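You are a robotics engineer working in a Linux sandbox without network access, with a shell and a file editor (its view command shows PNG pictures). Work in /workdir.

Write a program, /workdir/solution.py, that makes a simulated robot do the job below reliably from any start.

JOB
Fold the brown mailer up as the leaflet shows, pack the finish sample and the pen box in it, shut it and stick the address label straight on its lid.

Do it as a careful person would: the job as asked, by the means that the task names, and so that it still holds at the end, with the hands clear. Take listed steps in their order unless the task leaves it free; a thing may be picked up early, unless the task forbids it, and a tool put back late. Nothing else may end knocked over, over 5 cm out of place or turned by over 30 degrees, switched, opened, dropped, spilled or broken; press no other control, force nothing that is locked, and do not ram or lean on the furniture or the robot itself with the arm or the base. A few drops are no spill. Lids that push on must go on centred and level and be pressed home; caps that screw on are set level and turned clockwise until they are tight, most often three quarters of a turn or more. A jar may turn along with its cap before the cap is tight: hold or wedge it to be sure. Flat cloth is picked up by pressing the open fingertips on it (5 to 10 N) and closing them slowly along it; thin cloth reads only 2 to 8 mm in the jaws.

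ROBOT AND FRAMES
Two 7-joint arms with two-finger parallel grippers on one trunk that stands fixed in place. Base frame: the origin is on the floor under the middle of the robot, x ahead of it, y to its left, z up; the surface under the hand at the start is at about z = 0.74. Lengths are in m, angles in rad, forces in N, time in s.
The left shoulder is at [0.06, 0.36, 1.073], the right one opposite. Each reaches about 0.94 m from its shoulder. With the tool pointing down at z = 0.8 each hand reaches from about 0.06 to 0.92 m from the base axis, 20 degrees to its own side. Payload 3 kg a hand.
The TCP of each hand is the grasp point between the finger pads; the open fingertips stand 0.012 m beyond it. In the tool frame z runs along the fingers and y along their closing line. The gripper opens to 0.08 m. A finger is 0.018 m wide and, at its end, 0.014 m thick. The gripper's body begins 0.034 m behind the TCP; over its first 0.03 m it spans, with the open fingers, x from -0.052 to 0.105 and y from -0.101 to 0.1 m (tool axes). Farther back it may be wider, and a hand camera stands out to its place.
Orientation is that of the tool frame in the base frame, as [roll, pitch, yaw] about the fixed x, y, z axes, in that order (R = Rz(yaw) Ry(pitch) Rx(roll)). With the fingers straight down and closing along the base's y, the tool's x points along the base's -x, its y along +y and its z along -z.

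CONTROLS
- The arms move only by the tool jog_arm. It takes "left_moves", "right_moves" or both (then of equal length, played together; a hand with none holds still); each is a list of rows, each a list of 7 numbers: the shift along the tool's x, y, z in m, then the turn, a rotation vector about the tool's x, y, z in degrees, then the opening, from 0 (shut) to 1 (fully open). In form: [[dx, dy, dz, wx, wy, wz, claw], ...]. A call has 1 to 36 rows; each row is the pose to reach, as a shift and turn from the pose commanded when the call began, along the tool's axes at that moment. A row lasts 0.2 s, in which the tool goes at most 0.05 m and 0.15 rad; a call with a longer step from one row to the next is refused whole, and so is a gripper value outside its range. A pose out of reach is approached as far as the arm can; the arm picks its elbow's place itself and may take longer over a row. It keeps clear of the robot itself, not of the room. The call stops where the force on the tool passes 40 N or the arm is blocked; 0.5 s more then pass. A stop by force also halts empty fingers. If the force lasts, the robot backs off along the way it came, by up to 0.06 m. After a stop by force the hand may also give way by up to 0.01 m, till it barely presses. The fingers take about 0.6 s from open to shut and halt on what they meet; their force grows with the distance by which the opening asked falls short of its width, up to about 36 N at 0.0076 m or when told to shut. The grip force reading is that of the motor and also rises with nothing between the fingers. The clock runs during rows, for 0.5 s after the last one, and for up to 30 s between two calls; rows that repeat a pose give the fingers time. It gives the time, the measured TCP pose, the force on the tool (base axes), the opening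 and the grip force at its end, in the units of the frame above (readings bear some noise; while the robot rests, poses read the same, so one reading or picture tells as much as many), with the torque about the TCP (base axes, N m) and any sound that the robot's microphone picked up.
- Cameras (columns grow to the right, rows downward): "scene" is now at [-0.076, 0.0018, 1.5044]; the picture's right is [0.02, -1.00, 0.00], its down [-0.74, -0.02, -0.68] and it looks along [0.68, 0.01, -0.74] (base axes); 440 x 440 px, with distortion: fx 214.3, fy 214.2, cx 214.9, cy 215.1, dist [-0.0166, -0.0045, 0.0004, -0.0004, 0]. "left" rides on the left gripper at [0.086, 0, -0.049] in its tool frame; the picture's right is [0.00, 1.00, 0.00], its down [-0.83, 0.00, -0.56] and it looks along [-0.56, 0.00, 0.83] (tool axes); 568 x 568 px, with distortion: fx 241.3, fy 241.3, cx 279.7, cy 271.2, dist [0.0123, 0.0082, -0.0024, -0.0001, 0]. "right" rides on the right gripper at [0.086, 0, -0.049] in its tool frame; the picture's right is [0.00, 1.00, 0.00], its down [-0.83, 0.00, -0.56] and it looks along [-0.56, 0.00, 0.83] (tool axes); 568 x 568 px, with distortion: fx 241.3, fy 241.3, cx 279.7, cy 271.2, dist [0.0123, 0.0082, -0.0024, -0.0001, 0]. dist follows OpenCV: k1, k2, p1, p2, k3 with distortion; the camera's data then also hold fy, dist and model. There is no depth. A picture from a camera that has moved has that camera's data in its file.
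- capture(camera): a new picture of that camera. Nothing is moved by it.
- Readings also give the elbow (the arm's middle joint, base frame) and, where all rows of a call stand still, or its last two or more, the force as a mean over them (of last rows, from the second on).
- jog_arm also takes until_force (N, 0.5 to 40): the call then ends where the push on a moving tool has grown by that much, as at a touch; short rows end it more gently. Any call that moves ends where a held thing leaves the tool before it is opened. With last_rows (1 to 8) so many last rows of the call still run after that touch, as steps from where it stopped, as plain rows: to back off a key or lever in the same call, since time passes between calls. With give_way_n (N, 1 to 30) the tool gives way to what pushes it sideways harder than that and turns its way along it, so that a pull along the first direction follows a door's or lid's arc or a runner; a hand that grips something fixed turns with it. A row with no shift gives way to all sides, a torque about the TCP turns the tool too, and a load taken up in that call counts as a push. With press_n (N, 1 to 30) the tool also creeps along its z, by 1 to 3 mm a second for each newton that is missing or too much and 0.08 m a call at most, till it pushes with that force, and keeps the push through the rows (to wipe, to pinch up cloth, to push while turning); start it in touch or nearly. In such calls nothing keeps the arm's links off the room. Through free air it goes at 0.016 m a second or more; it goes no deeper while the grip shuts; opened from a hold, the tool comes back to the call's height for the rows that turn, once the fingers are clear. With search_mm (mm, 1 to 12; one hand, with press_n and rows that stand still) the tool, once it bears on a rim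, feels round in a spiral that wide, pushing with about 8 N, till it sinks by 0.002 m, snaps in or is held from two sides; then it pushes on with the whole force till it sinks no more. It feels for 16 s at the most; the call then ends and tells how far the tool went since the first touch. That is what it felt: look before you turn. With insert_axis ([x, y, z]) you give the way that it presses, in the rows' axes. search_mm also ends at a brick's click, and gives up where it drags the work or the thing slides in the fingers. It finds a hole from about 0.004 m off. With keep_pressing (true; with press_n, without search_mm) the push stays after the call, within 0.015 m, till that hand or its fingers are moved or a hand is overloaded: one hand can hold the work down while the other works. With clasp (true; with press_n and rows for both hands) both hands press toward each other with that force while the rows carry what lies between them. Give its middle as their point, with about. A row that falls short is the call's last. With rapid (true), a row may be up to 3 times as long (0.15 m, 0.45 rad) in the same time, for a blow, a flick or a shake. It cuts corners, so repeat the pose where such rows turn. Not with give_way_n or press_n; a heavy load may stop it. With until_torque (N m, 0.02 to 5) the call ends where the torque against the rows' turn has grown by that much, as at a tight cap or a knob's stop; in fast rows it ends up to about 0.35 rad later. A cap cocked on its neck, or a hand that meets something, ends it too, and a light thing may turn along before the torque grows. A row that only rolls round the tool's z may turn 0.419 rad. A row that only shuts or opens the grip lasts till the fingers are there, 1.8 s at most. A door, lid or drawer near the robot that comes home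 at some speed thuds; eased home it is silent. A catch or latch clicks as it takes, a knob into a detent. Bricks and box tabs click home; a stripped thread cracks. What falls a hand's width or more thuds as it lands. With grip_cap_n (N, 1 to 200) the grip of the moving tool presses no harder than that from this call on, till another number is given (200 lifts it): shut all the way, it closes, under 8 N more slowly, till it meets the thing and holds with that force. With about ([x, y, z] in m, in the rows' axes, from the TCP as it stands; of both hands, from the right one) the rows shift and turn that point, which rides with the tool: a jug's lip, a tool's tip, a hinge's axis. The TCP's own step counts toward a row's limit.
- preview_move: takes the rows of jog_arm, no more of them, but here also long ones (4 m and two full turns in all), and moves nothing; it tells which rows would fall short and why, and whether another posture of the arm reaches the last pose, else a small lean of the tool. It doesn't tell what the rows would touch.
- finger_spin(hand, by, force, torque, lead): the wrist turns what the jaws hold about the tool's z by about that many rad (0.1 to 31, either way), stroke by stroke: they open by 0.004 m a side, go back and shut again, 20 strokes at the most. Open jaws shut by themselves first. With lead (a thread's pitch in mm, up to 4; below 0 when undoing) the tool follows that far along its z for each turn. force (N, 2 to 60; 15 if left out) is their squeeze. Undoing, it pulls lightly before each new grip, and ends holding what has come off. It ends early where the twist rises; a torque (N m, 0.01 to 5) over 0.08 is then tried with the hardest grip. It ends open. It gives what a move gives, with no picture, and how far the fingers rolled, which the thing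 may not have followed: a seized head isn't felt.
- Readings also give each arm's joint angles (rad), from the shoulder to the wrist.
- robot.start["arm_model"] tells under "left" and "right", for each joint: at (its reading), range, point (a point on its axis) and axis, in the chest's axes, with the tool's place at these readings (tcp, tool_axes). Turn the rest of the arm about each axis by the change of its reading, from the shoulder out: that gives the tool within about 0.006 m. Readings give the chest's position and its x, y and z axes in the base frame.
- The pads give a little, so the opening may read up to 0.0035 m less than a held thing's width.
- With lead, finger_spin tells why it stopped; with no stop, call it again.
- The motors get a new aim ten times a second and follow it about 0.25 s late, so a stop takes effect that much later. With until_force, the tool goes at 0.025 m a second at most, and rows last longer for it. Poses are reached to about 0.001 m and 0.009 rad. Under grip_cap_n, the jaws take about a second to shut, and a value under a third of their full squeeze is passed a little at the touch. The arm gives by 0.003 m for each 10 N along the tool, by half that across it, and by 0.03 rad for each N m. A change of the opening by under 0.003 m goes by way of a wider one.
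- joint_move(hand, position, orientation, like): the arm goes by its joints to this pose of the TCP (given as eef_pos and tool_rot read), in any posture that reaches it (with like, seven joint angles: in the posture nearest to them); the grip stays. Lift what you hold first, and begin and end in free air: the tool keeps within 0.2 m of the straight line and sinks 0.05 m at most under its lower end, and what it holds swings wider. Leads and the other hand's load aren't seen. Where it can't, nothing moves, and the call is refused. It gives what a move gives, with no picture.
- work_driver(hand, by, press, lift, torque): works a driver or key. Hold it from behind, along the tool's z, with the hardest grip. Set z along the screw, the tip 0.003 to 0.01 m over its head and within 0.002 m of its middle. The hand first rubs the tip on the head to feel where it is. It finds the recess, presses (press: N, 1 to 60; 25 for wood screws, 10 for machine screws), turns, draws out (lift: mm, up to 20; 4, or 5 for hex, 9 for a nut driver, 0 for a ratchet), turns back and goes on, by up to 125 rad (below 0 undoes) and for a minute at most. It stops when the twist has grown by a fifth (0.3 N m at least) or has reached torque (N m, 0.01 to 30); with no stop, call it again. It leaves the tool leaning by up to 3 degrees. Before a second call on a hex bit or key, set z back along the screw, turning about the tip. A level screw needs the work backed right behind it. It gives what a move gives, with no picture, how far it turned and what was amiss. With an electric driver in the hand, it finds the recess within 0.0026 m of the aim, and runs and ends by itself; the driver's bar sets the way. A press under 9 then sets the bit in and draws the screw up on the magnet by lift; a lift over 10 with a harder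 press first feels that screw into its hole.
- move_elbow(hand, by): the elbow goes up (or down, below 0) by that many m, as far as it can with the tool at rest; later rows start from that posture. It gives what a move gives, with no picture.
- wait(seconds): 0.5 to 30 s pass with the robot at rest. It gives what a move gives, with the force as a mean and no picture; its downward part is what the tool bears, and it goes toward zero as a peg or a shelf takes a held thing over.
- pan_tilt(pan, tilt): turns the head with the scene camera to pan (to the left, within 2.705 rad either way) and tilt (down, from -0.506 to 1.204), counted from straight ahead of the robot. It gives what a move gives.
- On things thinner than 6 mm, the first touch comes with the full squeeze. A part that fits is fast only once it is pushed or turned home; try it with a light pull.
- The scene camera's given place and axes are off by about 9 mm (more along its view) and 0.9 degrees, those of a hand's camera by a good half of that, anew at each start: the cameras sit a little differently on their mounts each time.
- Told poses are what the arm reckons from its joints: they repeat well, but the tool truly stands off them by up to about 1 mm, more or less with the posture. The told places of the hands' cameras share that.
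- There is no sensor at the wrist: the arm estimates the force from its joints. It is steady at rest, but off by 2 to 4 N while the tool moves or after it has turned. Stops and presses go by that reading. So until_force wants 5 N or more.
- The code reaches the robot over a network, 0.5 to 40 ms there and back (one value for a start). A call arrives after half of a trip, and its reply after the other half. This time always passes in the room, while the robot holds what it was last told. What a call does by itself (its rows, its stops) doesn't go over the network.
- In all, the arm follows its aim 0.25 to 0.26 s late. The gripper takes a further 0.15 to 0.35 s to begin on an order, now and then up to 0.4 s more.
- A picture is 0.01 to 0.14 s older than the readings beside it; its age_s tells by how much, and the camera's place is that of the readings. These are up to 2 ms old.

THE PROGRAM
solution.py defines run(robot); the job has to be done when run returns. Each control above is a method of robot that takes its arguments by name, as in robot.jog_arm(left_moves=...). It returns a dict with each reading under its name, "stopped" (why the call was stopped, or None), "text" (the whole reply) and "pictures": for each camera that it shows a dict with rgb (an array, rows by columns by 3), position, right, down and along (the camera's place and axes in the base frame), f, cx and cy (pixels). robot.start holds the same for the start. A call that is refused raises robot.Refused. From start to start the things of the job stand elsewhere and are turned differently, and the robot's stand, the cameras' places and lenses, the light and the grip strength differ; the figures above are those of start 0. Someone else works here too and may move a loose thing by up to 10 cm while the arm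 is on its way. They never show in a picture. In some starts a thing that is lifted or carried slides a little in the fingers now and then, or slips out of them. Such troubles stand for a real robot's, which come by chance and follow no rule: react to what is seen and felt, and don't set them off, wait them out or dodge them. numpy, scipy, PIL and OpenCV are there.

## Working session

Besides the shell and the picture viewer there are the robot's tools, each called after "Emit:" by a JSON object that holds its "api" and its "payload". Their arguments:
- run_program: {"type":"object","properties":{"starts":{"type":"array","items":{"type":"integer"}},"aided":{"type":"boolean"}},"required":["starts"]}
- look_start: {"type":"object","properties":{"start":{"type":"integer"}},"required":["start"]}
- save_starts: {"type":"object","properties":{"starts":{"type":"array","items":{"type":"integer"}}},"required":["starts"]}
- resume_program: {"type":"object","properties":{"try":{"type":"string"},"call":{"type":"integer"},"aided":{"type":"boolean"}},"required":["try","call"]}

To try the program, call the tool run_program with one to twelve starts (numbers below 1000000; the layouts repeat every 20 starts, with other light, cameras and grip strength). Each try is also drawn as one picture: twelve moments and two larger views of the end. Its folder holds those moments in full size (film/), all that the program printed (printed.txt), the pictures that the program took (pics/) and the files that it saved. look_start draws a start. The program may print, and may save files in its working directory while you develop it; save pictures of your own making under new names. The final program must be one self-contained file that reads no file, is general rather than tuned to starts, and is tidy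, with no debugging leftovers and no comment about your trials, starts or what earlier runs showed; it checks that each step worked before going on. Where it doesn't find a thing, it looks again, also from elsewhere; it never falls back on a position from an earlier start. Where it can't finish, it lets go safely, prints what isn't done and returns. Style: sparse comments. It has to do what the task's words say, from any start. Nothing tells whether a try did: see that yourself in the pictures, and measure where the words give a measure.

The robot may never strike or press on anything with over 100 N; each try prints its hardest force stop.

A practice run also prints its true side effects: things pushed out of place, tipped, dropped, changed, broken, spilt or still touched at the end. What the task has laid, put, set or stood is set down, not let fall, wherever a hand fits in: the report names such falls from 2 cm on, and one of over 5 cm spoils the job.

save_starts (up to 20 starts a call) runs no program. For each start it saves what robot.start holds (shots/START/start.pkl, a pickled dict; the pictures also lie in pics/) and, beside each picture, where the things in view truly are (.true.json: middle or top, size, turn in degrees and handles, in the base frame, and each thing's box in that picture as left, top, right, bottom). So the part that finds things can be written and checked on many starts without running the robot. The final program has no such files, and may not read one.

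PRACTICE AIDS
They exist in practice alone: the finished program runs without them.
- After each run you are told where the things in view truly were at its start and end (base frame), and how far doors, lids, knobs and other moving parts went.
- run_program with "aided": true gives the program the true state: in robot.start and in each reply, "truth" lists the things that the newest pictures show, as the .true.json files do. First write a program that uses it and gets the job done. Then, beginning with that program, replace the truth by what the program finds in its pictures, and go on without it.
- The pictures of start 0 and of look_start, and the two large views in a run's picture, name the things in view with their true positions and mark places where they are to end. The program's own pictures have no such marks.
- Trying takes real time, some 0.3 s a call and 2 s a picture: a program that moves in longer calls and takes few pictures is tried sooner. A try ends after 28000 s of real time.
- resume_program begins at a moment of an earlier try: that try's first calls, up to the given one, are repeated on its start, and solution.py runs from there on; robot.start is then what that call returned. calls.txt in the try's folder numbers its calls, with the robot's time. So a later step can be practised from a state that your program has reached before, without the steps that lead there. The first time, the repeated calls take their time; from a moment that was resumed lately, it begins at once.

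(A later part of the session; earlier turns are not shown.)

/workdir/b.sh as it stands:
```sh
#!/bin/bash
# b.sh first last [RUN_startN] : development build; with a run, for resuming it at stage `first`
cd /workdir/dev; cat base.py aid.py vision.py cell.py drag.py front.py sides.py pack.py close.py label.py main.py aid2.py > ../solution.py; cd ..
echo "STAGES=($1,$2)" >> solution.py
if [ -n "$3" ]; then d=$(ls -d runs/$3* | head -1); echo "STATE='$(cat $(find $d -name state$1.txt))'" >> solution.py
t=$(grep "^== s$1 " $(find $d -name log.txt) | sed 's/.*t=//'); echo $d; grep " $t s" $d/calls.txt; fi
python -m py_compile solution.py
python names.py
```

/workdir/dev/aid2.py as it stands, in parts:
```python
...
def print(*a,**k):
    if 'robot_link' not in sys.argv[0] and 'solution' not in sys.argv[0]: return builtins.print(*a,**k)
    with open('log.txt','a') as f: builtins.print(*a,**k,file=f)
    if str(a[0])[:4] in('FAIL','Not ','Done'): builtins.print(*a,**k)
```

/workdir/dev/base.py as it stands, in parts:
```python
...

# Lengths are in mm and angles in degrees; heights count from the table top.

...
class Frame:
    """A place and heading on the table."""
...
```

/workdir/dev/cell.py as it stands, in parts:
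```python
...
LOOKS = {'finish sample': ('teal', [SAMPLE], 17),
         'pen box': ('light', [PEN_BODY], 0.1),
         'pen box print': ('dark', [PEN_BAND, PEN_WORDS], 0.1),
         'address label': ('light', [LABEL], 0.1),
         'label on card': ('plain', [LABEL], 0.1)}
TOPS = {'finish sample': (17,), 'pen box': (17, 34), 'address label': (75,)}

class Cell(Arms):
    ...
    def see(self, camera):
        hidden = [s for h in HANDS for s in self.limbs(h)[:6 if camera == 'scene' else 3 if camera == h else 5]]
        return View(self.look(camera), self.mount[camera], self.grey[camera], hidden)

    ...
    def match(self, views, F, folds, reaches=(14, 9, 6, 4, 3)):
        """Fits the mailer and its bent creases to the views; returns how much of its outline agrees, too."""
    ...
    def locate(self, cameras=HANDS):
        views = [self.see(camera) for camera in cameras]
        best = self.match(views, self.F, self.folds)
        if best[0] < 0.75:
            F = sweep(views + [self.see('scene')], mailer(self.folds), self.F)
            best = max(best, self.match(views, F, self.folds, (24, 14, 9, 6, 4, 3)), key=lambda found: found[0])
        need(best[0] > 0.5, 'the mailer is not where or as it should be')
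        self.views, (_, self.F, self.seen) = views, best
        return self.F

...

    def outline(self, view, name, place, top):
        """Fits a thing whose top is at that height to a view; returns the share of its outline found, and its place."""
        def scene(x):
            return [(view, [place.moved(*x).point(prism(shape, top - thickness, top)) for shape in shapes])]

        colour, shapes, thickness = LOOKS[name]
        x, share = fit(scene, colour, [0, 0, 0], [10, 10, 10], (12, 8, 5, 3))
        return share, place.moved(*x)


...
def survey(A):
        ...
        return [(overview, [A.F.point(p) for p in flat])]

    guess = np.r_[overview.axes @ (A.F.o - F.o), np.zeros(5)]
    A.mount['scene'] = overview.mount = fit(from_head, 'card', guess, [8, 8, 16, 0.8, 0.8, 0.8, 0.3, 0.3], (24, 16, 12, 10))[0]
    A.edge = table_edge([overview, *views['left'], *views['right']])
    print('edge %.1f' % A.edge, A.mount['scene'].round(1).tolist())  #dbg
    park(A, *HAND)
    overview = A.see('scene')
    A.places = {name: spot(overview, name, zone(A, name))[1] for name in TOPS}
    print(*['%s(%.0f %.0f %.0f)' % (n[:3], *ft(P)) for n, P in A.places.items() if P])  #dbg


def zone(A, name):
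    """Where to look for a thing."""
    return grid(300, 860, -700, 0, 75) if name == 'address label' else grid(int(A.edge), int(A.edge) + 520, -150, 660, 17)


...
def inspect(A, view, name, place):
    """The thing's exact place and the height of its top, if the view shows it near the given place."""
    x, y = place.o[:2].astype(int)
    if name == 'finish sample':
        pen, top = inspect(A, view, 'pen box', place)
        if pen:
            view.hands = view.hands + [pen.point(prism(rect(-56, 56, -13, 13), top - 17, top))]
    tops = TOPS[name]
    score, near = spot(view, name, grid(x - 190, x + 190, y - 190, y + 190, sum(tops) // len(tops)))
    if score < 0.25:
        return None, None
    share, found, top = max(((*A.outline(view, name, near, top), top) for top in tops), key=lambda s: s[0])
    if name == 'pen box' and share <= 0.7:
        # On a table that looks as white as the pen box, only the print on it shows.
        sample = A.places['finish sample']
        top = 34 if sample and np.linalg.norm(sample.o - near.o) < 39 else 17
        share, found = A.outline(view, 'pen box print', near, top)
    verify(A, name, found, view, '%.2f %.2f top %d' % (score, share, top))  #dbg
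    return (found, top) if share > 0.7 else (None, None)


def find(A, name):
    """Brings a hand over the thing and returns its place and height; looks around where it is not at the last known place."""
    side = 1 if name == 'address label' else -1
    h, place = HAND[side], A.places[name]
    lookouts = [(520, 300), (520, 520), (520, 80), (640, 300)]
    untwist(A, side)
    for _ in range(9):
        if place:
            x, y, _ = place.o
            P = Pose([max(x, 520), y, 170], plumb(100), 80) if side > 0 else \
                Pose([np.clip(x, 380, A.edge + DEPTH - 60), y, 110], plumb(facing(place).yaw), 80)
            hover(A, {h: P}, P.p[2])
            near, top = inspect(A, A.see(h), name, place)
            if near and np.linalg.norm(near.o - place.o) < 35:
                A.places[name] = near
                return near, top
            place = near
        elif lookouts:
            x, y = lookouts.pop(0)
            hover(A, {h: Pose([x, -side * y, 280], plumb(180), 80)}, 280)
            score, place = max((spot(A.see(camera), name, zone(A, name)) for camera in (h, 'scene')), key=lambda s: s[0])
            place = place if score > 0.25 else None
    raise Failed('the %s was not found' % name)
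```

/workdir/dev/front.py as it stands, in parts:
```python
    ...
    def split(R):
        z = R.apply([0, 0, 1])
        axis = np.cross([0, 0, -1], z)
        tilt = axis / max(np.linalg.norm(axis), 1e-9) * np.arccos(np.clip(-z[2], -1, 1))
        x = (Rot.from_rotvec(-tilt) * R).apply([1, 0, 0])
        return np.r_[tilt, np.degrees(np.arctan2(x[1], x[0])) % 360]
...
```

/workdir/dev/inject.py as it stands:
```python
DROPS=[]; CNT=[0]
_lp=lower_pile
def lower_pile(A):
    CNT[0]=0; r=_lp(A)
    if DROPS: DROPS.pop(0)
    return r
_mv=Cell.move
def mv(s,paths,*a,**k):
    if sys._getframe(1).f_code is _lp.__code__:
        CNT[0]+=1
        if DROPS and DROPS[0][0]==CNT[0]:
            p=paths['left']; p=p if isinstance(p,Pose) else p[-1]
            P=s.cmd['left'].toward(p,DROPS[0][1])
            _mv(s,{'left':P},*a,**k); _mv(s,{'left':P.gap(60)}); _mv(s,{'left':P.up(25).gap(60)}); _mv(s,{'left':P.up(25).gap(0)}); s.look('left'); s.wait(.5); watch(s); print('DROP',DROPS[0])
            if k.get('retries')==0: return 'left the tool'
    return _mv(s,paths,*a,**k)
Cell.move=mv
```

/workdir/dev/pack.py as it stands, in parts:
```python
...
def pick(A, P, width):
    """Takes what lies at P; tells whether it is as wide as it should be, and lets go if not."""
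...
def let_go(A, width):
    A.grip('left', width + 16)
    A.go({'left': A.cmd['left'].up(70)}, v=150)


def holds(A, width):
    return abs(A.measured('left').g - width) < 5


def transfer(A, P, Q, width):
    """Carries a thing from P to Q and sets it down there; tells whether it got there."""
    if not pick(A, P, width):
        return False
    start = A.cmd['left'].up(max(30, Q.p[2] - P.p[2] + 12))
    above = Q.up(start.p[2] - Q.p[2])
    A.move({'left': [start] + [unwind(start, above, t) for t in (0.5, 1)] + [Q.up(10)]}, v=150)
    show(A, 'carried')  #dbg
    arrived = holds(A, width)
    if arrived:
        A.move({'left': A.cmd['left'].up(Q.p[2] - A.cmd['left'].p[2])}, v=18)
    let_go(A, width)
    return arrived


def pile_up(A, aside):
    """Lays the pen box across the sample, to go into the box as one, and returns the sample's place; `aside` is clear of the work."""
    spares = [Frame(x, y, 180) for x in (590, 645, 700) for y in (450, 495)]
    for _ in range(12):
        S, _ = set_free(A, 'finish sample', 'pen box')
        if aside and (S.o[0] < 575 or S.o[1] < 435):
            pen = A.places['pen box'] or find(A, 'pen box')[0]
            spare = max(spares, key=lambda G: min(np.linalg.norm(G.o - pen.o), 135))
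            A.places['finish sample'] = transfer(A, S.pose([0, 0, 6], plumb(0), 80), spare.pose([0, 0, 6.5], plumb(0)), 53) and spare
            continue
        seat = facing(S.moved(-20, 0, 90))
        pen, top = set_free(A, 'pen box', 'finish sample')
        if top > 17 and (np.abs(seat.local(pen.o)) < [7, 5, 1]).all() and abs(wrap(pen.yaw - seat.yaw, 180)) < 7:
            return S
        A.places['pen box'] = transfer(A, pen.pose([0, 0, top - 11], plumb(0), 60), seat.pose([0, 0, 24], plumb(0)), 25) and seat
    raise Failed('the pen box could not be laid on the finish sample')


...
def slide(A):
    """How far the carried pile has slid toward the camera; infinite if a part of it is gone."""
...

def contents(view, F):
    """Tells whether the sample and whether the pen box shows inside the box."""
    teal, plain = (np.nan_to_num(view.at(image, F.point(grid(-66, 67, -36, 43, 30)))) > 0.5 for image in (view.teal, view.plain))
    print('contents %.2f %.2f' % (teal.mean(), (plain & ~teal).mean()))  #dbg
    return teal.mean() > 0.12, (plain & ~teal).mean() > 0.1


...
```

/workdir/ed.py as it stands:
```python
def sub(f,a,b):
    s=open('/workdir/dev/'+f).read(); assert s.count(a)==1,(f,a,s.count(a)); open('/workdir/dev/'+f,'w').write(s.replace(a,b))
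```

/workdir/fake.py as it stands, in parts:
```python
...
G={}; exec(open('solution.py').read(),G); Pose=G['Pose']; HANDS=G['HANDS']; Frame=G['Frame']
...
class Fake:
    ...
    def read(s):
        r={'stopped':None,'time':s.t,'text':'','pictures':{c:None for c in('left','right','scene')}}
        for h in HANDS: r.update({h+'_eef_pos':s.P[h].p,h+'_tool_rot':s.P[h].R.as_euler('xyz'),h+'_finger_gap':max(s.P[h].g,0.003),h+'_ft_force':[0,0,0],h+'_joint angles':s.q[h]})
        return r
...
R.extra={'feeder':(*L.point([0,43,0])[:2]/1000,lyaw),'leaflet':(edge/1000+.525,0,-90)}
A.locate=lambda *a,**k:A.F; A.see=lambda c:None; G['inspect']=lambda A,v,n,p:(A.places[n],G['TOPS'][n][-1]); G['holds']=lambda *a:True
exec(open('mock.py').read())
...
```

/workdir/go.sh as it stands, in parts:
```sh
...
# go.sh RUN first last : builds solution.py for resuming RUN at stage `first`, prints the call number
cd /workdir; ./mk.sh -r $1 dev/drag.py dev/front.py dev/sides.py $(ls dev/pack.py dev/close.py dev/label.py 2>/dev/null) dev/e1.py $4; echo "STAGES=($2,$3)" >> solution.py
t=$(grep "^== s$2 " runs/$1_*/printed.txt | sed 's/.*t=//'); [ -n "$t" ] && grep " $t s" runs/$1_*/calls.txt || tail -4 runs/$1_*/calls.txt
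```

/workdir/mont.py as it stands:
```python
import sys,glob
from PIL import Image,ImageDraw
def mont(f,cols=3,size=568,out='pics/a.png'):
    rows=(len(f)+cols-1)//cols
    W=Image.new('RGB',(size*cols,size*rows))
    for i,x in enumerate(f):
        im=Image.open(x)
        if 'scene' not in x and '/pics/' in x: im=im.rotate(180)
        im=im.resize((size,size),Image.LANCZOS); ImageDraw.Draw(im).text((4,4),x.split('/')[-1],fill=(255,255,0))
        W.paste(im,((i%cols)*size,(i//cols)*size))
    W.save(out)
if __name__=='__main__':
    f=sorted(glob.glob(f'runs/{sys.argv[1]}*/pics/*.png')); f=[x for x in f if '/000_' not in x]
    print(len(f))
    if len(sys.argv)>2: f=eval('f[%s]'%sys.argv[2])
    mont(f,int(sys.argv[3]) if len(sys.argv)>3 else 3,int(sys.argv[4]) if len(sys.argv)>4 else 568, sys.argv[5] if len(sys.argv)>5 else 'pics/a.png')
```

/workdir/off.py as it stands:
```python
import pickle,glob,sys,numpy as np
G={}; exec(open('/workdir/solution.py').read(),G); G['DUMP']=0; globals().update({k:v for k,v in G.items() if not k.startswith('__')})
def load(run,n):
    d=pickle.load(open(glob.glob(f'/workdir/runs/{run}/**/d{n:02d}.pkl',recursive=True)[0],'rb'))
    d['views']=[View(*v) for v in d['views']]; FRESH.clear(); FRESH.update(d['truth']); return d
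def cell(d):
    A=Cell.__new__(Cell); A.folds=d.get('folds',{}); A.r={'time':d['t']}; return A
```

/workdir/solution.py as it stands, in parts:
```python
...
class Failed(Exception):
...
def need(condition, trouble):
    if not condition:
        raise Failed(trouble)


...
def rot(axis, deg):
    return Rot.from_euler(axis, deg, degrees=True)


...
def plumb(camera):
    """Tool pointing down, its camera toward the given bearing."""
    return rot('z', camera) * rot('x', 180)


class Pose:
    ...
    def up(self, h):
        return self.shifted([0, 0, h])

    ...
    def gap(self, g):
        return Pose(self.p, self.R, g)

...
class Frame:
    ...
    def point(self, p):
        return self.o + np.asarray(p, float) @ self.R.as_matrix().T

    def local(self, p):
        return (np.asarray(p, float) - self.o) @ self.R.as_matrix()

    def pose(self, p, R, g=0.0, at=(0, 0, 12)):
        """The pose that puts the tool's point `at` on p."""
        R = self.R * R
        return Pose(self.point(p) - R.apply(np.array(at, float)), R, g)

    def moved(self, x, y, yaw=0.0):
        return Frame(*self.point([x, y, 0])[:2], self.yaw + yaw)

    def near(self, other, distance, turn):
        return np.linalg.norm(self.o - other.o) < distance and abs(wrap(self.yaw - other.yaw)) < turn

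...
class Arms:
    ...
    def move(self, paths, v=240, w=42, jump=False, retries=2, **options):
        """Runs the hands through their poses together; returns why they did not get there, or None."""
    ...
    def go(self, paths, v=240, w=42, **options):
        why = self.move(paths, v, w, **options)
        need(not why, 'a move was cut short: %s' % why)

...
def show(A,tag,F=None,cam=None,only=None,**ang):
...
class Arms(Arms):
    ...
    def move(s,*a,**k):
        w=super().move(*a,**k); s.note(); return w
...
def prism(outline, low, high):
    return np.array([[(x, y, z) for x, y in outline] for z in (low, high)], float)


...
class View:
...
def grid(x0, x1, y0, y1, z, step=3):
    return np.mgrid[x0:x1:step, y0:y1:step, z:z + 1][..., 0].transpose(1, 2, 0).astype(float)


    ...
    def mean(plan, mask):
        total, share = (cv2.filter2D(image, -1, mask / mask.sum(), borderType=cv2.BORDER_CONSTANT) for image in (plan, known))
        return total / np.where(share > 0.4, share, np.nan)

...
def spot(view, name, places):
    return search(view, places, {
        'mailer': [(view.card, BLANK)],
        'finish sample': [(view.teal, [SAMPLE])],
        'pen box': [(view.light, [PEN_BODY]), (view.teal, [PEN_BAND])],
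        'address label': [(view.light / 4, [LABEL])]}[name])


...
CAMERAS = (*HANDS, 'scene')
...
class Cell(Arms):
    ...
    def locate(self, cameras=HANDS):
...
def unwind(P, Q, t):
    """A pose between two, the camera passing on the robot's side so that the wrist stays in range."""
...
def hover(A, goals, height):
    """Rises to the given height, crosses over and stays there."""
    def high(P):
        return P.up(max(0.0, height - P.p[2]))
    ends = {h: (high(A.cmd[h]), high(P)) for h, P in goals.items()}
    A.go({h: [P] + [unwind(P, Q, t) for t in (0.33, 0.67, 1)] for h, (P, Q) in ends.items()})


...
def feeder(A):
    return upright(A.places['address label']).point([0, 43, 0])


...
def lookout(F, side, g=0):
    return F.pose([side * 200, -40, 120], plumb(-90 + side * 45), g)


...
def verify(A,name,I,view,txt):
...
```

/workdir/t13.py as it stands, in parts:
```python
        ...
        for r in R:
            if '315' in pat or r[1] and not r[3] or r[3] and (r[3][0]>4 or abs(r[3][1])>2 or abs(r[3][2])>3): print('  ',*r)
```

Emit:
{"api": "resume_program", "payload": {"try": "runs/105_start2001", "call": 226, "aided": true}}

```text
start 2001: the program ran to its end; ended at 484 s after 81 calls; force stops 6, the hardest at 46 N; side effects: parcel sample was dropped, not set down; finish sample was let fall 6 cm into its place; picture: runs/107_start2001/film.png
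truly, at the start (base frame, m): brown mailer middle [0.505, -0.067, 0.741], turned -94.0 degrees; finish sample middle [0.55, 0.23, 0.748], turned -93.0 degrees; brown mailer inside top [0.509, -0.067, 0.743], turned -94.0 degrees; pen box middle [0.737, 0.15, 0.748], turned 17.0 degrees; address label middle [0.598, -0.364, 0.815], turned -58.0 degrees; label feeder middle [0.635, -0.341, 0.777], turned -58.0 degrees; brown mailer left inner wall middle [0.518, 0.11, 0.741], turned to -0.0 degrees (shut 90.0, open 0.0); brown mailer left wall top middle [0.516, 0.078, 0.741], turned to -0.0 degrees (shut 90.0, open 0.0); brown mailer right inner wall middle [0.493, -0.244, 0.741], turned to -0.0 degrees (shut 90.0, open 0.0); brown mailer right wall top middle [0.495, -0.213, 0.741], turned to -0.0 degrees (shut 90.0, open 0.0); brown mailer right back ear middle [0.578, -0.175, 0.741], turned to 0.0 degrees (shut 90.0, open 0.0); brown mailer left outer wall middle [0.513, 0.046, 0.741], turned to -0.0 degrees (shut 90.0, open 0.0); brown mailer right outer wall middle [0.497, -0.18, 0.741], turned to -0.0 degrees (shut 90.0, open 0.0); brown mailer right lid wing middle [0.659, -0.172, 0.741], turned to 0.0 degrees (shut 90.0, open 0.0); brown mailer left front ear middle [0.433, 0.041, 0.741], turned to -0.0 degrees (shut 90.0, open 0.0); brown mailer left back ear middle [0.592, 0.03, 0.741], turned to 0.0 degrees (shut 90.0, open 0.0)
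truly, at the end (base frame, m): brown mailer middle [0.475, 0.018, 0.741], turned -94.0 degrees; finish sample middle [0.478, 0.208, 0.748], turned 177.0 degrees; brown mailer inside top [0.479, 0.017, 0.743], turned -94.0 degrees; pen box middle [0.498, 0.209, 0.765], turned 89.0 degrees; address label middle [0.598, -0.364, 0.815], turned -58.0 degrees; brown mailer tuck flap middle [0.521, 0.014, 0.926], turned to 0.5 degrees (shut 90.0, open 0.0); brown mailer lid middle [0.526, 0.014, 0.85], turned to 5.7 degrees (shut 90.0, open 0.0); brown mailer left lid wing middle [0.532, 0.107, 0.85], turned to 1.4 degrees (shut 90.0, open 0.0); brown mailer left wall top middle [0.481, 0.098, 0.801], turned to 88.8 degrees (shut 90.0, open 0.0); brown mailer front wall middle [0.424, 0.021, 0.771], turned to 89.7 degrees (shut 90.0, open 0.0); brown mailer right lid wing middle [0.518, -0.079, 0.85], turned to 1.3 degrees (shut 90.0, open 0.0); brown mailer right wall top middle [0.469, -0.062, 0.8], turned to 90.6 degrees (shut 90.0, open 0.0); brown mailer left inner wall middle [0.481, 0.094, 0.772], turned to 90.5 degrees (shut 90.0, open 0.0); brown mailer left outer wall middle [0.481, 0.101, 0.771], turned to 89.5 degrees (shut 90.0, open 0.0); brown mailer back wall middle [0.527, 0.014, 0.771], turned to 87.9 degrees (shut 90.0, open 0.0); brown mailer left back ear middle [0.511, 0.095, 0.77], turned to 89.4 degrees (shut 90.0, open 0.0)
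truly, parts that move: brown mailer left inner wall turns from 90 (shut) to 0 (open) degrees: -0 at the start, -0 to 122.1 on the way, 90.5 at the end; brown mailer left wall top turns from 90 (shut) to 0 (open) degrees: -0 at the start, -0.2 to 90.2 on the way, 88.8 at the end; brown mailer right inner wall turns from 90 (shut) to 0 (open) degrees: -0 at the start, -2.5 to 109.9 on the way, 88.7 at the end; brown mailer right wall top turns from 90 (shut) to 0 (open) degrees: -0 at the start, -0 to 96 on the way, 90.6 at the end; brown mailer right back ear turns from 90 (shut) to 0 (open) degrees: 0 at the start, -7.8 to 172 on the way, 89.4 at the end; brown mailer left outer wall turns from 90 (shut) to 0 (open) degrees: -0 at the start, -0.3 to 90.5 on the way, 89.5 at the end; brown mailer right outer wall turns from 90 (shut) to 0 (open) degrees: -0 at the start, -2.1 to 91.3 on the way, 89.5 at the end; brown mailer right lid wing turns from 90 (shut) to 0 (open) degrees: 0 at the start, -0.3 to 2.7 on the way, 1.3 at the end
FAILED a move was cut short: stopped in row 2 (right hand): the force on the tool passed its limi
```

```bash
cd /workdir && W=110 ./lg 107_start2001 | grep -v "^pen\|^slide\|^piled"; python - <<'E'
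from mont import mont
import glob
f=sorted(glob.glob('runs/107_start2001/film/*.png')); print([x.split('/')[-1] for x in f]); mont(f[-4:],4,330)
E
```

```text
== s10 [0.2,-0.1,-0.1,2.8,-0.0,0.4,-0.6] [1.2,0.1,-0.6,2.5,0.2,0.5,-0.3] t=380.6
fin 0.71 0.90 top 17 (589 449 -179) err -0.9 -0.7 0.6
   fin held t=394 -17 0 10 1 0
   pen held t=394 -36 -1 -7 -89 0
   fin at t=398 551 369 8 -180 0
   pen at t=398 564 369 25 91 0
DROP (2, 0.7)
   bro at t=407 475 18 2 -94 0
loc#5 t=407 0.21 d(22.2 1.8 -7.3) err(-65.4 -1.3 -3.4)
loc#6 t=407 1.00 d(0.0 -5.3 1.9) err(0.2 0.0 -0.2)
packed t=407 M(0 0 2) 0/0 LBE=89 LFE=89 LIW=90 LOW=90 LWT=89 L=12 RIW=89 ROW=90 RWT=91 l(-4 0 9|70.4)e(2 0 4/1
contents 0.00 0.00
fin 0.83 0.98 top 17 (550 369 -179) err -1.0 0.5 0.6
   pen held t=432 -2 0 9 -0 0
carried t=434 M(475 18 1) -94/0 BW=88 FW=90 L=6 l(2 0 -1|25.3) r(0 3 0|0.0)
   pen at t=436 570 371 25 91 0
fin 0.63 0.92 top 17 (550 369 -179) err -0.6 0.0 1.0
   fin held t=452 -17 0 11 1 0
   pen held t=452 -36 2 -6 -89 0
   fin at t=458 478 208 8 177 0
   pen at t=458 498 209 25 89 0
DROP (3, 1)
loc#14 t=462 0.99 d(0.7 -0.2 -0.0) err(1.0 -0.2 -0.2)
loc#15 t=466 0.99 d(-0.4 0.1 0.0) err(0.5 -0.1 -0.2)
above t=466 M(-1 0 1) 0/0  l(-28 -7 -3|0.0)e(-9 -2 -4/3) r(26 9 4|0.0)e(9 4 1/3)
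STOP 469.0 stopped in row 3 (right hand): the force on the tool passed its limit at 46 N (the reading ['row 3 
STOP 471.5 stopped in row 2 (right hand): the force on the tool passed its limit at 40 N (the reading ['row 2 
STOP 473.5 stopped in row 2 (right hand): the force on the tool passed its limit at 40 N (the reading ['row 2 
FAILED a move was cut short: stopped in row 2 (right hand): the force on the tool passed its limi
STOP 475.9 stopped in row 4 (right hand): the force on the tool passed its limit at 40 N (the reading ['row 4 
STOP 478.1 stopped in row 3 (right hand): the force on the tool passed its limit at 40 N (the reading ['row 3 
STOP 479.7 None ['row 2 (row 2: the arm would meet the other arm; short by 0.008 m and 0.0 rad)'] [[-0.072, 0.
STOP 481.7 stopped in row 2 (left hand): the force on the tool passed its limit at 40 N (the readings [] []
['00_0s.png', '01_30s.png', '02_52s.png', '03_75s.png', '04_101s.png', '05_136s.png', '06_187s.png', '07_234s.png', '08_295s.png', '09_371s.png', '10_423s.png', '11_484s.png']
```

View /workdir/pics/a.png

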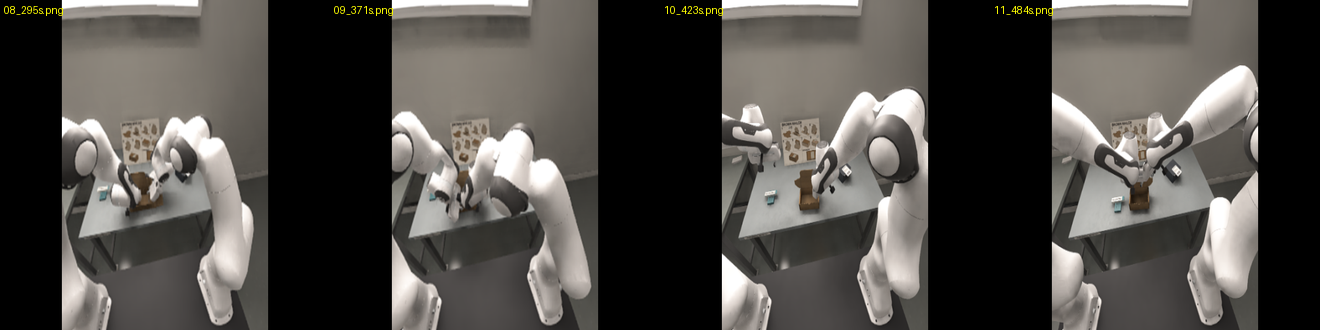

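```bash
cd /workdir && cat > /tmp/e.py <<'E'
from ed import sub
s=open('dev/pack.py').read()
sub('pack.py', "[Q.up(10)]}, v=150)", "[Q.up(10)]}, v=150, retries=0)")
a=s.index('def lower_pile'); b=s.index('def contents')
sub('pack.py', s[a:b], '''def lower_pile(A):
    """Carries the pile to the box and lowers it into it, while the right hand looks on; tells whether it got there."""
    def at(x, y, z):
        return A.F.pose([x, y - 11, z + 19], plumb(-90))

    def bring(v, *poses):
        return not A.move({'left': poses, 'right': lookout(A.F, 1)}, v, retries=0) and holds(A, 53)

    A.locate(('right', 'scene'))
    P, beside = A.cmd['left'].up(20), at(-230, 50, 8)
    if not (bring(60, P) and bring(150, unwind(P, beside, 0.5), beside) and abs(slide(A)) < 7 and bring(100, at(-190, -15, 62))):
        return False
    for _ in range(3):
        F = A.locate(CAMERAS)
        if not bring(150, at(-30, -15, 62), at(0, -7, 62)):
            return False
        if A.locate().near(F, 6, 3):
            break
    show(A, 'above', F)  #dbg
    y = slide(A)
    return abs(y) < 9 and bring(60, at(0, y - 4, 60), at(0, y - 4, 25), at(0, y, 10)) and bring(20, at(0, y, 0))


''')
a=s.index('def contents')
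sub('pack.py', s[a:], '''def packed(A):
    """Looks into the box and tells whether both things lie in it."""
    hover(A, {'left': A.F.pose([0, -15, 89], plumb(-90), 70)}, 101)
    inside, view = A.locate().point(grid(-66, 67, -36, 43, 30)), A.views[0]
    teal, plain = (np.nan_to_num(view.at(image, inside)) > 0.5 for image in (view.teal, view.plain))
    show(A, 'contents %.2f %.2f' % (teal.mean(), (plain & ~teal).mean()), A.F)  #dbg
    sample, pen = teal.mean() > 0.12, (plain & ~teal).mean() > 0.1
    need(sample == pen, 'only one of the two things has got into the mailer')
    return sample


def make_room(A):
    """Moves the box away from what has dropped beside it."""
    F = A.F
    if F.o[1] > max(feeder(A)[1] + 300, 50):
        A.F = F.moved(100, 0)
        A.go({'right': lookout(A.F, 1)})
        transfer(A, *(G.pose([-80, -22, 42], plumb(-90), 36) for G in (F, A.F)), 9)
        A.locate(CAMERAS)


def pack(A):
    """Puts the sample into the box by its near end, the pen box riding on it."""
    for _ in range(6):
        start = pile_up(A, aside=False).pose([15, 0, 7], plumb(0))
        if not pick(A, start.gap(80), 53):
            continue
        if not lower_pile(A) and holds(A, 53):
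            if A.F.local(A.cmd['left'].p)[0] > -190:
                hover(A, {'left': A.F.pose([-230, -26, 81], plumb(-90))}, 93)
            hover(A, {'left': start}, 93)
            A.move({'left': start.up(25)}, v=100)
            A.move({'left': start}, v=18, until_force=8)
        let_go(A, 51)
        if A.F.local(A.cmd['left'].p)[0] > -215:
            if packed(A):
                return
            make_room(A)
        A.places.update({'finish sample': None, 'pen box': None})
    raise Failed('the finish sample and the pen box did not get into the mailer')
''')
sub('inject.py', "sys._getframe(1).f_code is _lp.__code__", "sys._getframe(1).f_code.co_name=='bring'")
E
PYTHONPATH=. python /tmp/e.py && ./b.sh 10 12 105_start2001 && cat dev/inject.py >> solution.py; echo "DROPS+=[(2,.7),(4,.4),(3,1),(4,1)]" >> solution.py; python -m py_compile solution.py
```

```text
runs/105_start2001
224 380.6 s jog_arm
225 380.6 s capture
226 380.6 s capture
```

```bash
cd /workdir && sed -i 's/\[0\] > -215:/[0] > -200:/' dev/pack.py solution.py && grep -c "> -200:" solution.py
```

```text
1
```

Emit:
{"api": "resume_program", "payload": {"try": "runs/105_start2001", "call": 226, "aided": true}}

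```text
start 2001: the program ran to its end; ended at 553 s after 116 calls; force stops 0; side effects: parcel sample was dropped, not set down; finish sample was let fall 6 cm into its place; picture: runs/108_start2001/film.png
truly, at the start (base frame, m): brown mailer middle [0.505, -0.067, 0.741], turned -94.0 degrees; finish sample middle [0.55, 0.23, 0.748], turned -93.0 degrees; brown mailer inside top [0.509, -0.067, 0.743], turned -94.0 degrees; pen box middle [0.737, 0.15, 0.748], turned 17.0 degrees; address label middle [0.598, -0.364, 0.815], turned -58.0 degrees; label feeder middle [0.635, -0.341, 0.777], turned -58.0 degrees; brown mailer left inner wall middle [0.518, 0.11, 0.741], turned to -0.0 degrees (shut 90.0, open 0.0); brown mailer left wall top middle [0.516, 0.078, 0.741], turned to -0.0 degrees (shut 90.0, open 0.0); brown mailer right inner wall middle [0.493, -0.244, 0.741], turned to -0.0 degrees (shut 90.0, open 0.0); brown mailer right wall top middle [0.495, -0.213, 0.741], turned to -0.0 degrees (shut 90.0, open 0.0); brown mailer right back ear middle [0.578, -0.175, 0.741], turned to 0.0 degrees (shut 90.0, open 0.0); brown mailer left outer wall middle [0.513, 0.046, 0.741], turned to -0.0 degrees (shut 90.0, open 0.0); brown mailer right outer wall middle [0.497, -0.18, 0.741], turned to -0.0 degrees (shut 90.0, open 0.0); brown mailer right lid wing middle [0.659, -0.172, 0.741], turned to 0.0 degrees (shut 90.0, open 0.0); brown mailer left front ear middle [0.433, 0.041, 0.741], turned to -0.0 degrees (shut 90.0, open 0.0); brown mailer left back ear middle [0.592, 0.03, 0.741], turned to 0.0 degrees (shut 90.0, open 0.0)
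truly, at the end (base frame, m): brown mailer middle [0.501, 0.097, 0.741], turned -105.0 degrees; finish sample middle [0.474, 0.223, 0.748], turned -180.0 degrees; brown mailer inside top [0.505, 0.096, 0.743], turned -105.0 degrees; pen box middle [0.493, 0.252, 0.765], turned 90.0 degrees; address label middle [0.598, -0.364, 0.815], turned -58.0 degrees; brown mailer right lid wing middle [0.527, -0.006, 0.851], turned to 1.3 degrees (shut 90.0, open 0.0); brown mailer right wall top middle [0.481, 0.019, 0.8], turned to 90.6 degrees (shut 90.0, open 0.0); brown mailer tuck flap middle [0.547, 0.085, 0.926], turned to 0.5 degrees (shut 90.0, open 0.0); brown mailer right outer wall middle [0.48, 0.016, 0.771], turned to 89.5 degrees (shut 90.0, open 0.0); brown mailer right back ear middle [0.51, 0.012, 0.77], turned to 89.4 degrees (shut 90.0, open 0.0); brown mailer right inner wall middle [0.482, 0.023, 0.772], turned to 88.7 degrees (shut 90.0, open 0.0); brown mailer left lid wing middle [0.575, 0.175, 0.851], turned to -1.2 degrees (shut 90.0, open 0.0); label feeder middle [0.635, -0.341, 0.777], turned -58.0 degrees; brown mailer lid middle [0.551, 0.084, 0.85], turned to 4.9 degrees (shut 90.0, open 0.0); brown mailer back wall middle [0.552, 0.084, 0.771], turned to 87.8 degrees (shut 90.0, open 0.0); brown mailer front wall middle [0.451, 0.11, 0.771], turned to 89.7 degrees (shut 90.0, open 0.0)
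truly, parts that move: brown mailer left inner wall turns from 90 (shut) to 0 (open) degrees: -0 at the start, -0 to 92.6 on the way, 92.6 at the end; brown mailer left wall top turns from 90 (shut) to 0 (open) degrees: -0 at the start, -0 to 88.8 on the way, 86.7 at the end; brown mailer right inner wall turns from 90 (shut) to 0 (open) degrees: -0 at the start, -0 to 88.7 on the way, 88.7 at the end; brown mailer right wall top turns from 90 (shut) to 0 (open) degrees: -0 at the start, -0 to 90.6 on the way, 90.6 at the end; brown mailer right back ear turns from 90 (shut) to 0 (open) degrees: 0 at the start, 0 to 89.4 on the way, 89.4 at the end; brown mailer left outer wall turns from 90 (shut) to 0 (open) degrees: -0 at the start, -0 to 89.6 on the way, 89.5 at the end; brown mailer right outer wall turns from 90 (shut) to 0 (open) degrees: -0 at the start, -0 to 89.5 on the way, 89.5 at the end; brown mailer right lid wing turns from 90 (shut) to 0 (open) degrees: 0 at the start, 0 to 1.3 on the way, 1.3 at the end
FAILED the pen box was not found
```

```bash
cd /workdir && W=100 ./lg 108_start2001 | grep -v "^slide\|^piled" | sed 's/ err.*//' | awk '{printf "%s | ", $0}' | sed 's/  */ /g'; python - <<'E'
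from mont import mont
import glob
f=sorted(glob.glob('runs/108_start2001/pics/*_left.png')); print([x.split('/')[-1][:3] for x in f]); mont(f[-13:-1],6,220)
E
```

```text
== s10 [0.2,-0.1,-0.1,2.8,-0.0,0.4,-0.6] [1.2,0.1,-0.6,2.5,0.2,0.5,-0.3] t=380.6 | pen 0.88 0.99 top 34 (609 449 91) | fin 0.69 0.92 top 17 (589 449 -179) | pen 1.10 0.99 top 34 (609 449 90) | fin held t=394 -16 0 11 1 0 | pen held t=394 -36 -0 -6 -89 0 | loc#4 t=394 0.99 d(-0.2 -0.2 -0.2) | fin at t=399 553 369 8 -179 0 | pen at t=399 569 369 25 93 0 | DROP (2, 0.7) | pen 0.95 0.99 top 34 (568 369 93) | fin 0.84 0.98 top 17 (551 369 -179) | pen 1.03 0.99 top 34 (568 368 94) | fin held t=428 -17 -0 10 0 0 | pen held t=428 -33 1 -7 -87 0 | loc#8 t=428 0.97 d(-0.3 0.2 0.0) | loc#10 t=432 0.99 d(0.5 -0.0 0.1) | fin at t=435 474 222 8 -179 0 | pen at t=435 491 280 19 91 12 | DROP (4, 0.4) | loc#11 t=443 0.99 d(0.3 -0.1 0.1) | contents 0.00 0.00 t=443 M(0 0 1) 0/0 BW=88 FW=90 LIW=91 LOW=90 LWT=89 L=5 RIW=89 ROW=90 RWT=91 l(-1 | carried t=450 M(483 93 1) -90/0 LBE=89 LIW=93 LWT=87 l(1 0 -1|36.5) r(1 4 0|0.0) | loc#12 t=452 0.22 d(-18.3 2.4 0.9) | loc#13 t=452 0.97 d(7.7 -37.9 -0.1) | pen 0.79 0.75 top 34 (485 281 101) | fin 0.60 0.93 top 17 (473 221 -179) | pen 0.65 0.76 top 34 (490 252 91) | pen held t=477 -30 -1 16 -1 12 | carried t=478 M(501 97 1) -104/0 RFE=89 l(3 0 0|25.3) r(1 5 -1|0.0) | pen held t=479 -29 -0 14 -1 9 | pen at t=481 493 252 25 90 18 | untwist left [1.613, 0.557, -1.196, 2.48, 0.929, 0.663, 1.248] [1.827, 0.014, -1.827, 2.183, 0.014, | [2.491, 0.009, -2.492, 2.189, 0.005, 0.96, -0.002] | pen 0.84 0.74 top 34 (492 254 107) | fin 0.60 0.88 top 17 (473 222 -179) | untwist left [2.484, -0.215, -2.225, 2.597, -0.405, 0.447, 0.634] [2.168, 0.007, -2.169, 2.185, 0.01 | [2.162, 0.01, -2.164, 2.185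, 0.014, 0.965, -0.01] | pen 0.62 0.50 top 17 (491 278 92) | pen 1.00 0.62 top 34 (492 222 90) | pen 1.06 0.55 top 34 (492 225 91) | pen 1.03 0.73 top 34 (492 219 90) | pen 0.61 0.53 top 17 (491 266 91) | FAILED the pen box was not found | ['267', '269', '280', '285', '288', '290', '293', '301', '303', '310', '315', '324', '329', '332', '334', '337', '350', '355', '357', '360', '362', '365', '367', '370', '372', '374', '377']
```

View /workdir/pics/a.png

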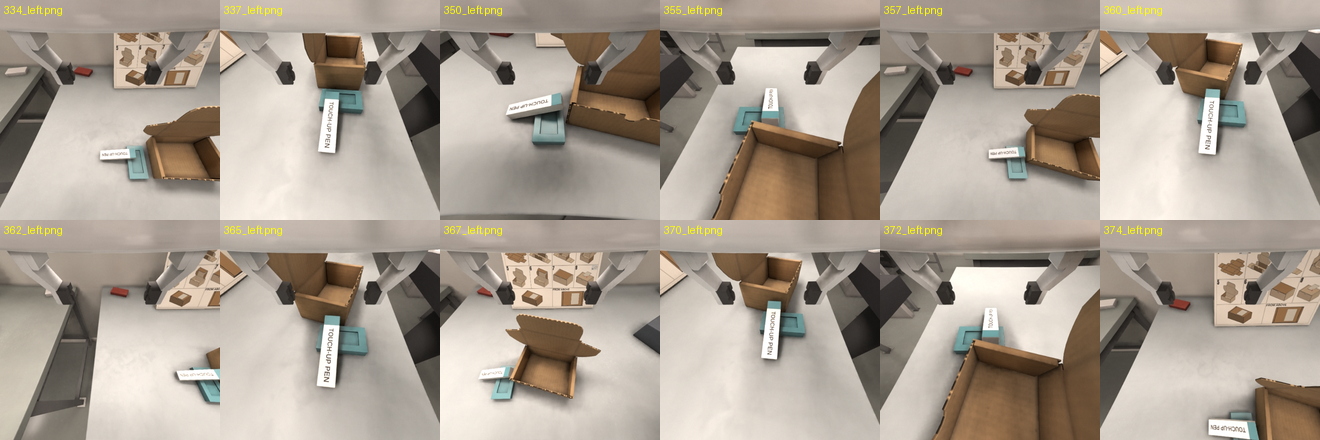

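```bash
cd /workdir && cat > /tmp/e.py <<'E'
from ed import sub
sub('pack.py', "transfer(A, *(G.pose([-80, -22, 42], plumb(-90), 36) for G in (F, A.F)), 9)", "transfer(A, F.pose([-80, -22, 42], plumb(-90), 36), A.F.pose([-80, -22, 42], plumb(-90)), 9)")
sub('pack.py', "if top > 17 and", "if top == 34 and")
sub('cell.py', "TOPS = {'finish sample': (17,), 'pen box': (17, 34), 'address label': (75,)}", """# How a thing may lie: the height of its top and its tilt.
RESTS = {'finish sample': [(17, 0)], 'pen box': [(17, 0), (34, 0), (29, 14), (29, -14)], 'address label': [(75, 0)]}""")
sub('cell.py', "for name in TOPS}", "for name in RESTS}")
sub('cell.py', "def outline(self, view, name, place, top):", "def outline(self, view, name, place, top, tilt=0):")
sub('cell.py', """            return [(view, [place.moved(*x).point(prism(shape, top - thickness, top)) for shape in shapes])]

        colour, shapes, thickness = LOOKS[name]
""", """            return [(view, [place.moved(*x).point(solid) for solid in solids])]

        colour, shapes, thickness = LOOKS[name]
        solids = [prism(shape, -thickness, 0) @ rot('y', tilt).as_matrix() + [0, 0, top] for shape in shapes]
""")
sub('cell.py', """    tops = TOPS[name]
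    score, near = spot(view, name, grid(x - 190, x + 190, y - 190, y + 190, sum(tops) // len(tops)))
""", """    score, near = spot(view, name, grid(x - 190, x + 190, y - 190, y + 190, int(np.mean(RESTS[name], 0)[0])))
""")
sub('cell.py', """    share, found, top = max(((*A.outline(view, name, near, top), top) for top in tops), key=lambda s: s[0])
""", """    fits = [(*A.outline(view, name, near, *rest), *rest) for rest in RESTS[name]]
    share, found, top, _ = max(fits, key=lambda s: s[0] - 0.1 * bool(s[3]))
""")
E
PYTHONPATH=. python /tmp/e.py && sed -i "s/G\['TOPS'\]\[n\]\[-1\]/{'p':34,'f':17,'a':75}[n[0]]/" fake.py && ./b.sh 10 12 105_start2001 >/dev/null && sed -i "s#for pat,gain in.*#for pat,gain in(('runs/108*/d*.pkl',1),('runs/10[25]*/d*.pkl',1)):#; s/'315' in pat/'108' in pat/" t13.py && python t13.py | sed 's/np.float64//g' | cut -c1-150 | head -50; cat dev/inject.py >> solution.py; echo "DROPS+=[(4,.4),(3,1),(4,1)]" >> solution.py; python -m py_compile solution.py
```

```text
runs/108*/d*.pkl 1 12 near 5
   runs/108_start2001/d01.pkl False ['0.87 0.99 top 34'] ((0.5), (0.5), 0)
   runs/108_start2001/d03.pkl True ['1.16 0.99 top 34'] ((0.3), (0.1), 0)
   runs/108_start2001/d05.pkl False ['0.95 0.99 top 34'] ((1.1), (0.4), 0)
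   runs/108_start2001/d07.pkl True ['1.02 0.99 top 34'] ((1.1), (0.8), 0)
   runs/108_start2001/d14.pkl False ['0.78 0.88 top 29'] ((3.0), (-1.6), 2)
   runs/108_start2001/d16.pkl True ['0.69 0.76 top 34'] ((28.5), (0.2), 6)
   runs/108_start2001/d17.pkl False ['0.83 0.99 top 29'] ((4.1), (5.5), -4)
   runs/108_start2001/d19.pkl False ['0.61 0.73 top 29'] ((8.1), (1.3), -4)
   runs/108_start2001/d20.pkl True ['1.04 0.62 top 34'] None
   runs/108_start2001/d21.pkl True ['1.01 0.83 top 34'] ((5.5), (2.3), 0)
   runs/108_start2001/d22.pkl False ['1.05 0.72 top 34'] ((10.2), (2.9), 0)
   runs/108_start2001/d23.pkl False ['0.59 0.53 top 17'] None
runs/10[25]*/d*.pkl 1 56 near 17
```

```bash
cd /workdir && python - <<'E'
from off import *
for n in (14,16,17,19,20,21,22,23):
    d=load('108_start2001',n); v=d['views'][0]; v.hands=v.hands[:8]; A=cell(d); t=d['truth']['pen box']; T=Frame(*np.array(t['centre'][:2])*1000,t['yaw'])
    x,y=T.o[:2].astype(int); sc,near=spot(v,'pen box',grid(x-190,x+190,y-190,y+190,27))
    o=[]
    for r in RESTS['pen box']:
        s,F=A.outline(v,'pen box',near,*r); s2,F2=A.outline(v,'pen box',T,*r); o.append('%.2f/%.0f(%.2f/%.0f)'%(s,T.local(F.o)[0],s2,T.local(F2.o)[0]))
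    print(n,t['tilt'],T.local(near.o)[:2].round(),near.yaw-T.yaw,*o)
E
```

```text
14 12 [ 2. -2.] 5.0 0.37/1(0.35/1) 0.74/1(0.74/1) 0.64/-0(0.63/-0) 0.91/1(0.88/1)
16 12 [-19.  -2.] 5.0 0.55/-17(0.60/0) 0.76/-28(0.88/3) 0.69/-15(0.69/7) 0.50/-25(0.99/2)
17 18 [ 2. -5.] 18.0 0.35/-0(0.32/-0) 0.74/2(0.74/2) 0.64/-4(0.27/1) 0.99/3(0.99/3)
19 18 [20.  1.] 0.0 0.43/24(0.51/0) 0.56/12(0.55/12) 0.42/21(0.42/4) 0.73/8(0.73/8)
20 18 [-19.   1.] 0.0 0.46/-24(0.57/0) 0.64/-32(0.87/3) 0.65/-23(0.64/6) 0.46/-28(0.69/1)
21 18 [-16.   1.] 0.0 0.50/-19(0.57/-0) 0.67/-29(0.83/1) 0.65/-18(0.62/3) 0.51/-25(0.80/1)
22 18 [-19.   1.] 0.0 0.41/-30(0.57/0) 0.73/-10(0.87/6) 0.62/-28(0.64/11) 0.70/1(0.70/1)
23 18 [20.  1.] 0.0 0.41/25(0.39/-0) 0.51/12(0.53/12) 0.41/22(0.39/-1) 0.69/8(0.69/8)
```

```bash
cd /workdir && cat > /tmp/e.py <<'E'
from ed import sub
sub('cell.py', """    fits = [(*A.outline(view, name, near, *rest), *rest) for rest in RESTS[name]]
""", """    starts = [near.moved(along, 0) for along in (0, -20, 20)] if name == 'pen box' else [near]
    fits = [(*A.outline(view, name, start, *rest), *rest) for start in starts for rest in RESTS[name]]
""")
E
PYTHONPATH=. python /tmp/e.py && ./b.sh 10 12 105_start2001 >/dev/null && time python t13.py | sed 's/np.float64//g' | cut -c1-150 | head -50; cat dev/inject.py >> solution.py; echo "DROPS+=[(4,.4),(3,1),(4,1)]" >> solution.py; python -m py_compile solution.py
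```

```text
runs/108*/d*.pkl 1 12 near 5
   runs/108_start2001/d01.pkl False ['0.87 0.99 top 34'] ((0.5), (0.5), 0)
   runs/108_start2001/d03.pkl True ['1.16 0.99 top 34'] ((0.3), (0.1), 0)
   runs/108_start2001/d05.pkl False ['0.95 0.99 top 34'] ((1.1), (0.4), 0)
   runs/108_start2001/d07.pkl True ['1.02 0.99 top 34'] ((1.1), (0.8), 0)
   runs/108_start2001/d14.pkl False ['0.78 0.88 top 29'] ((3.0), (-1.6), 2)
   runs/108_start2001/d16.pkl True ['0.69 0.99 top 29'] ((2.2), (0.1), 2)
   runs/108_start2001/d17.pkl False ['0.83 0.99 top 29'] ((4.1), (5.5), -4)
   runs/108_start2001/d19.pkl False ['0.61 0.73 top 29'] ((8.1), (1.3), -4)
   runs/108_start2001/d20.pkl True ['1.04 0.87 top 34'] ((3.5), (1.8), 0)
   runs/108_start2001/d21.pkl True ['1.01 0.84 top 34'] ((1.6), (1.7), 0)
   runs/108_start2001/d22.pkl False ['1.05 0.87 top 34'] ((6.3), (1.6), 0)
   runs/108_start2001/d23.pkl False ['0.59 0.53 top 17'] None
runs/10[25]*/d*.pkl 1 56 near 17
   runs/102_start315/d07.pkl True ['0.54 0.81 top 17'] ((19.3), (0.4), 0)
   runs/105_start315/d10.pkl True ['0.92 0.78 top 34'] ((21.1), (-0.2), 0)
   runs/105_start315/d31.pkl True ['0.94 0.76 top 34'] ((21.0), (-0.1), 0)
real	0m24.651s
user	0m44.286s
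sys	0m0.445s
```

```bash
cd /workdir && cat > /tmp/e.py <<'E'
from ed import sub
s=open('dev/cell.py').read()
a=s.index("    starts = [near.moved"); b=s.index("    verify(A, name, found")
sub('cell.py', s[a:b], """    fits = [(*A.outline(view, name, near, top), top) for top in TOPS[name]]
    if name == 'pen box' and best_of(fits)[0] < 0.9:
        # On a table that looks as white as the pen box only its print shows; after a fall it may lean on the sample.
        sample = A.places['finish sample']
        top = 34 if sample and np.linalg.norm(sample.o - near.o) < 39 else 17
        fits.append((*A.outline(view, 'pen box print', near, top), top))
        share, found = best_of(A.outline(view, name, near.moved(along, 0), 29, tilt) for along in (0, -20, 20) for tilt in (-14, 14))
        fits.append((share - 0.08, found, 29))
    share, found, top = best_of(fits)
""")
sub('cell.py', """# How a thing may lie: the height of its top and its tilt.
RESTS = {'finish sample': [(17, 0)], 'pen box': [(17, 0), (34, 0), (29, 14), (29, -14)], 'address label': [(75, 0)]}""", "TOPS = {'finish sample': (17,), 'pen box': (17, 34), 'address label': (75,)}")
sub('cell.py', "for name in RESTS}", "for name in TOPS}")
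sub('cell.py', "int(np.mean(RESTS[name], 0)[0])", "int(np.mean(TOPS[name]))")
sub('cell.py', "best = max(best, self.match(views, F, self.folds, (24, 14, 9, 6, 4, 3)), key=lambda found: found[0])", "best = best_of([best, self.match(views, F, self.folds, (24, 14, 9, 6, 4, 3))])")
sub('cell.py', "max((spot(A.see(camera), name, zone(A, name)) for camera in (h, 'scene')), key=lambda s: s[0])", "best_of(spot(A.see(camera), name, zone(A, name)) for camera in (h, 'scene'))")
sub('base.py', """# Lengths are in mm""", """def best_of(results):
    return max(results, key=lambda result: result[0])


# Lengths are in mm""")
E
PYTHONPATH=. python /tmp/e.py && ./b.sh 10 12 105_start2001 >/dev/null && time python t13.py | sed 's/np.float64//g' | cut -c1-150 | head -50; cat dev/inject.py >> solution.py; echo "DROPS+=[(4,.4),(3,1),(4,1)]" >> solution.py; python -m py_compile solution.py
```

```text
runs/108*/d*.pkl 1 12 near 5
   runs/108_start2001/d01.pkl False ['0.90 0.99 top 34'] ((0.5), (0.5), 0)
   runs/108_start2001/d03.pkl True ['1.10 0.99 top 34'] ((0.3), (0.1), 0)
   runs/108_start2001/d05.pkl False ['0.99 0.99 top 34'] ((1.1), (0.5), 0)
   runs/108_start2001/d07.pkl True ['0.99 0.99 top 34'] ((1.1), (0.9), 0)
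   runs/108_start2001/d14.pkl False ['0.77 0.87 top 29'] ((2.6), (-1.7), 2)
   runs/108_start2001/d16.pkl True ['0.68 0.91 top 29'] ((2.2), (0.1), 2)
   runs/108_start2001/d17.pkl False ['0.84 0.91 top 29'] ((4.1), (5.5), -4)
   runs/108_start2001/d19.pkl False ['0.59 0.65 top 29'] None
   runs/108_start2001/d20.pkl True ['1.00 0.64 top 34'] None
   runs/108_start2001/d21.pkl True ['1.01 0.70 top 29'] None
   runs/108_start2001/d22.pkl False ['1.03 0.73 top 34'] ((32.8), (0.1), 0)
   runs/108_start2001/d23.pkl False ['0.61 0.61 top 29'] None
runs/10[25]*/d*.pkl 1 56 near 17
real	0m22.092s
user	0m39.929s
sys	0m0.386s
```

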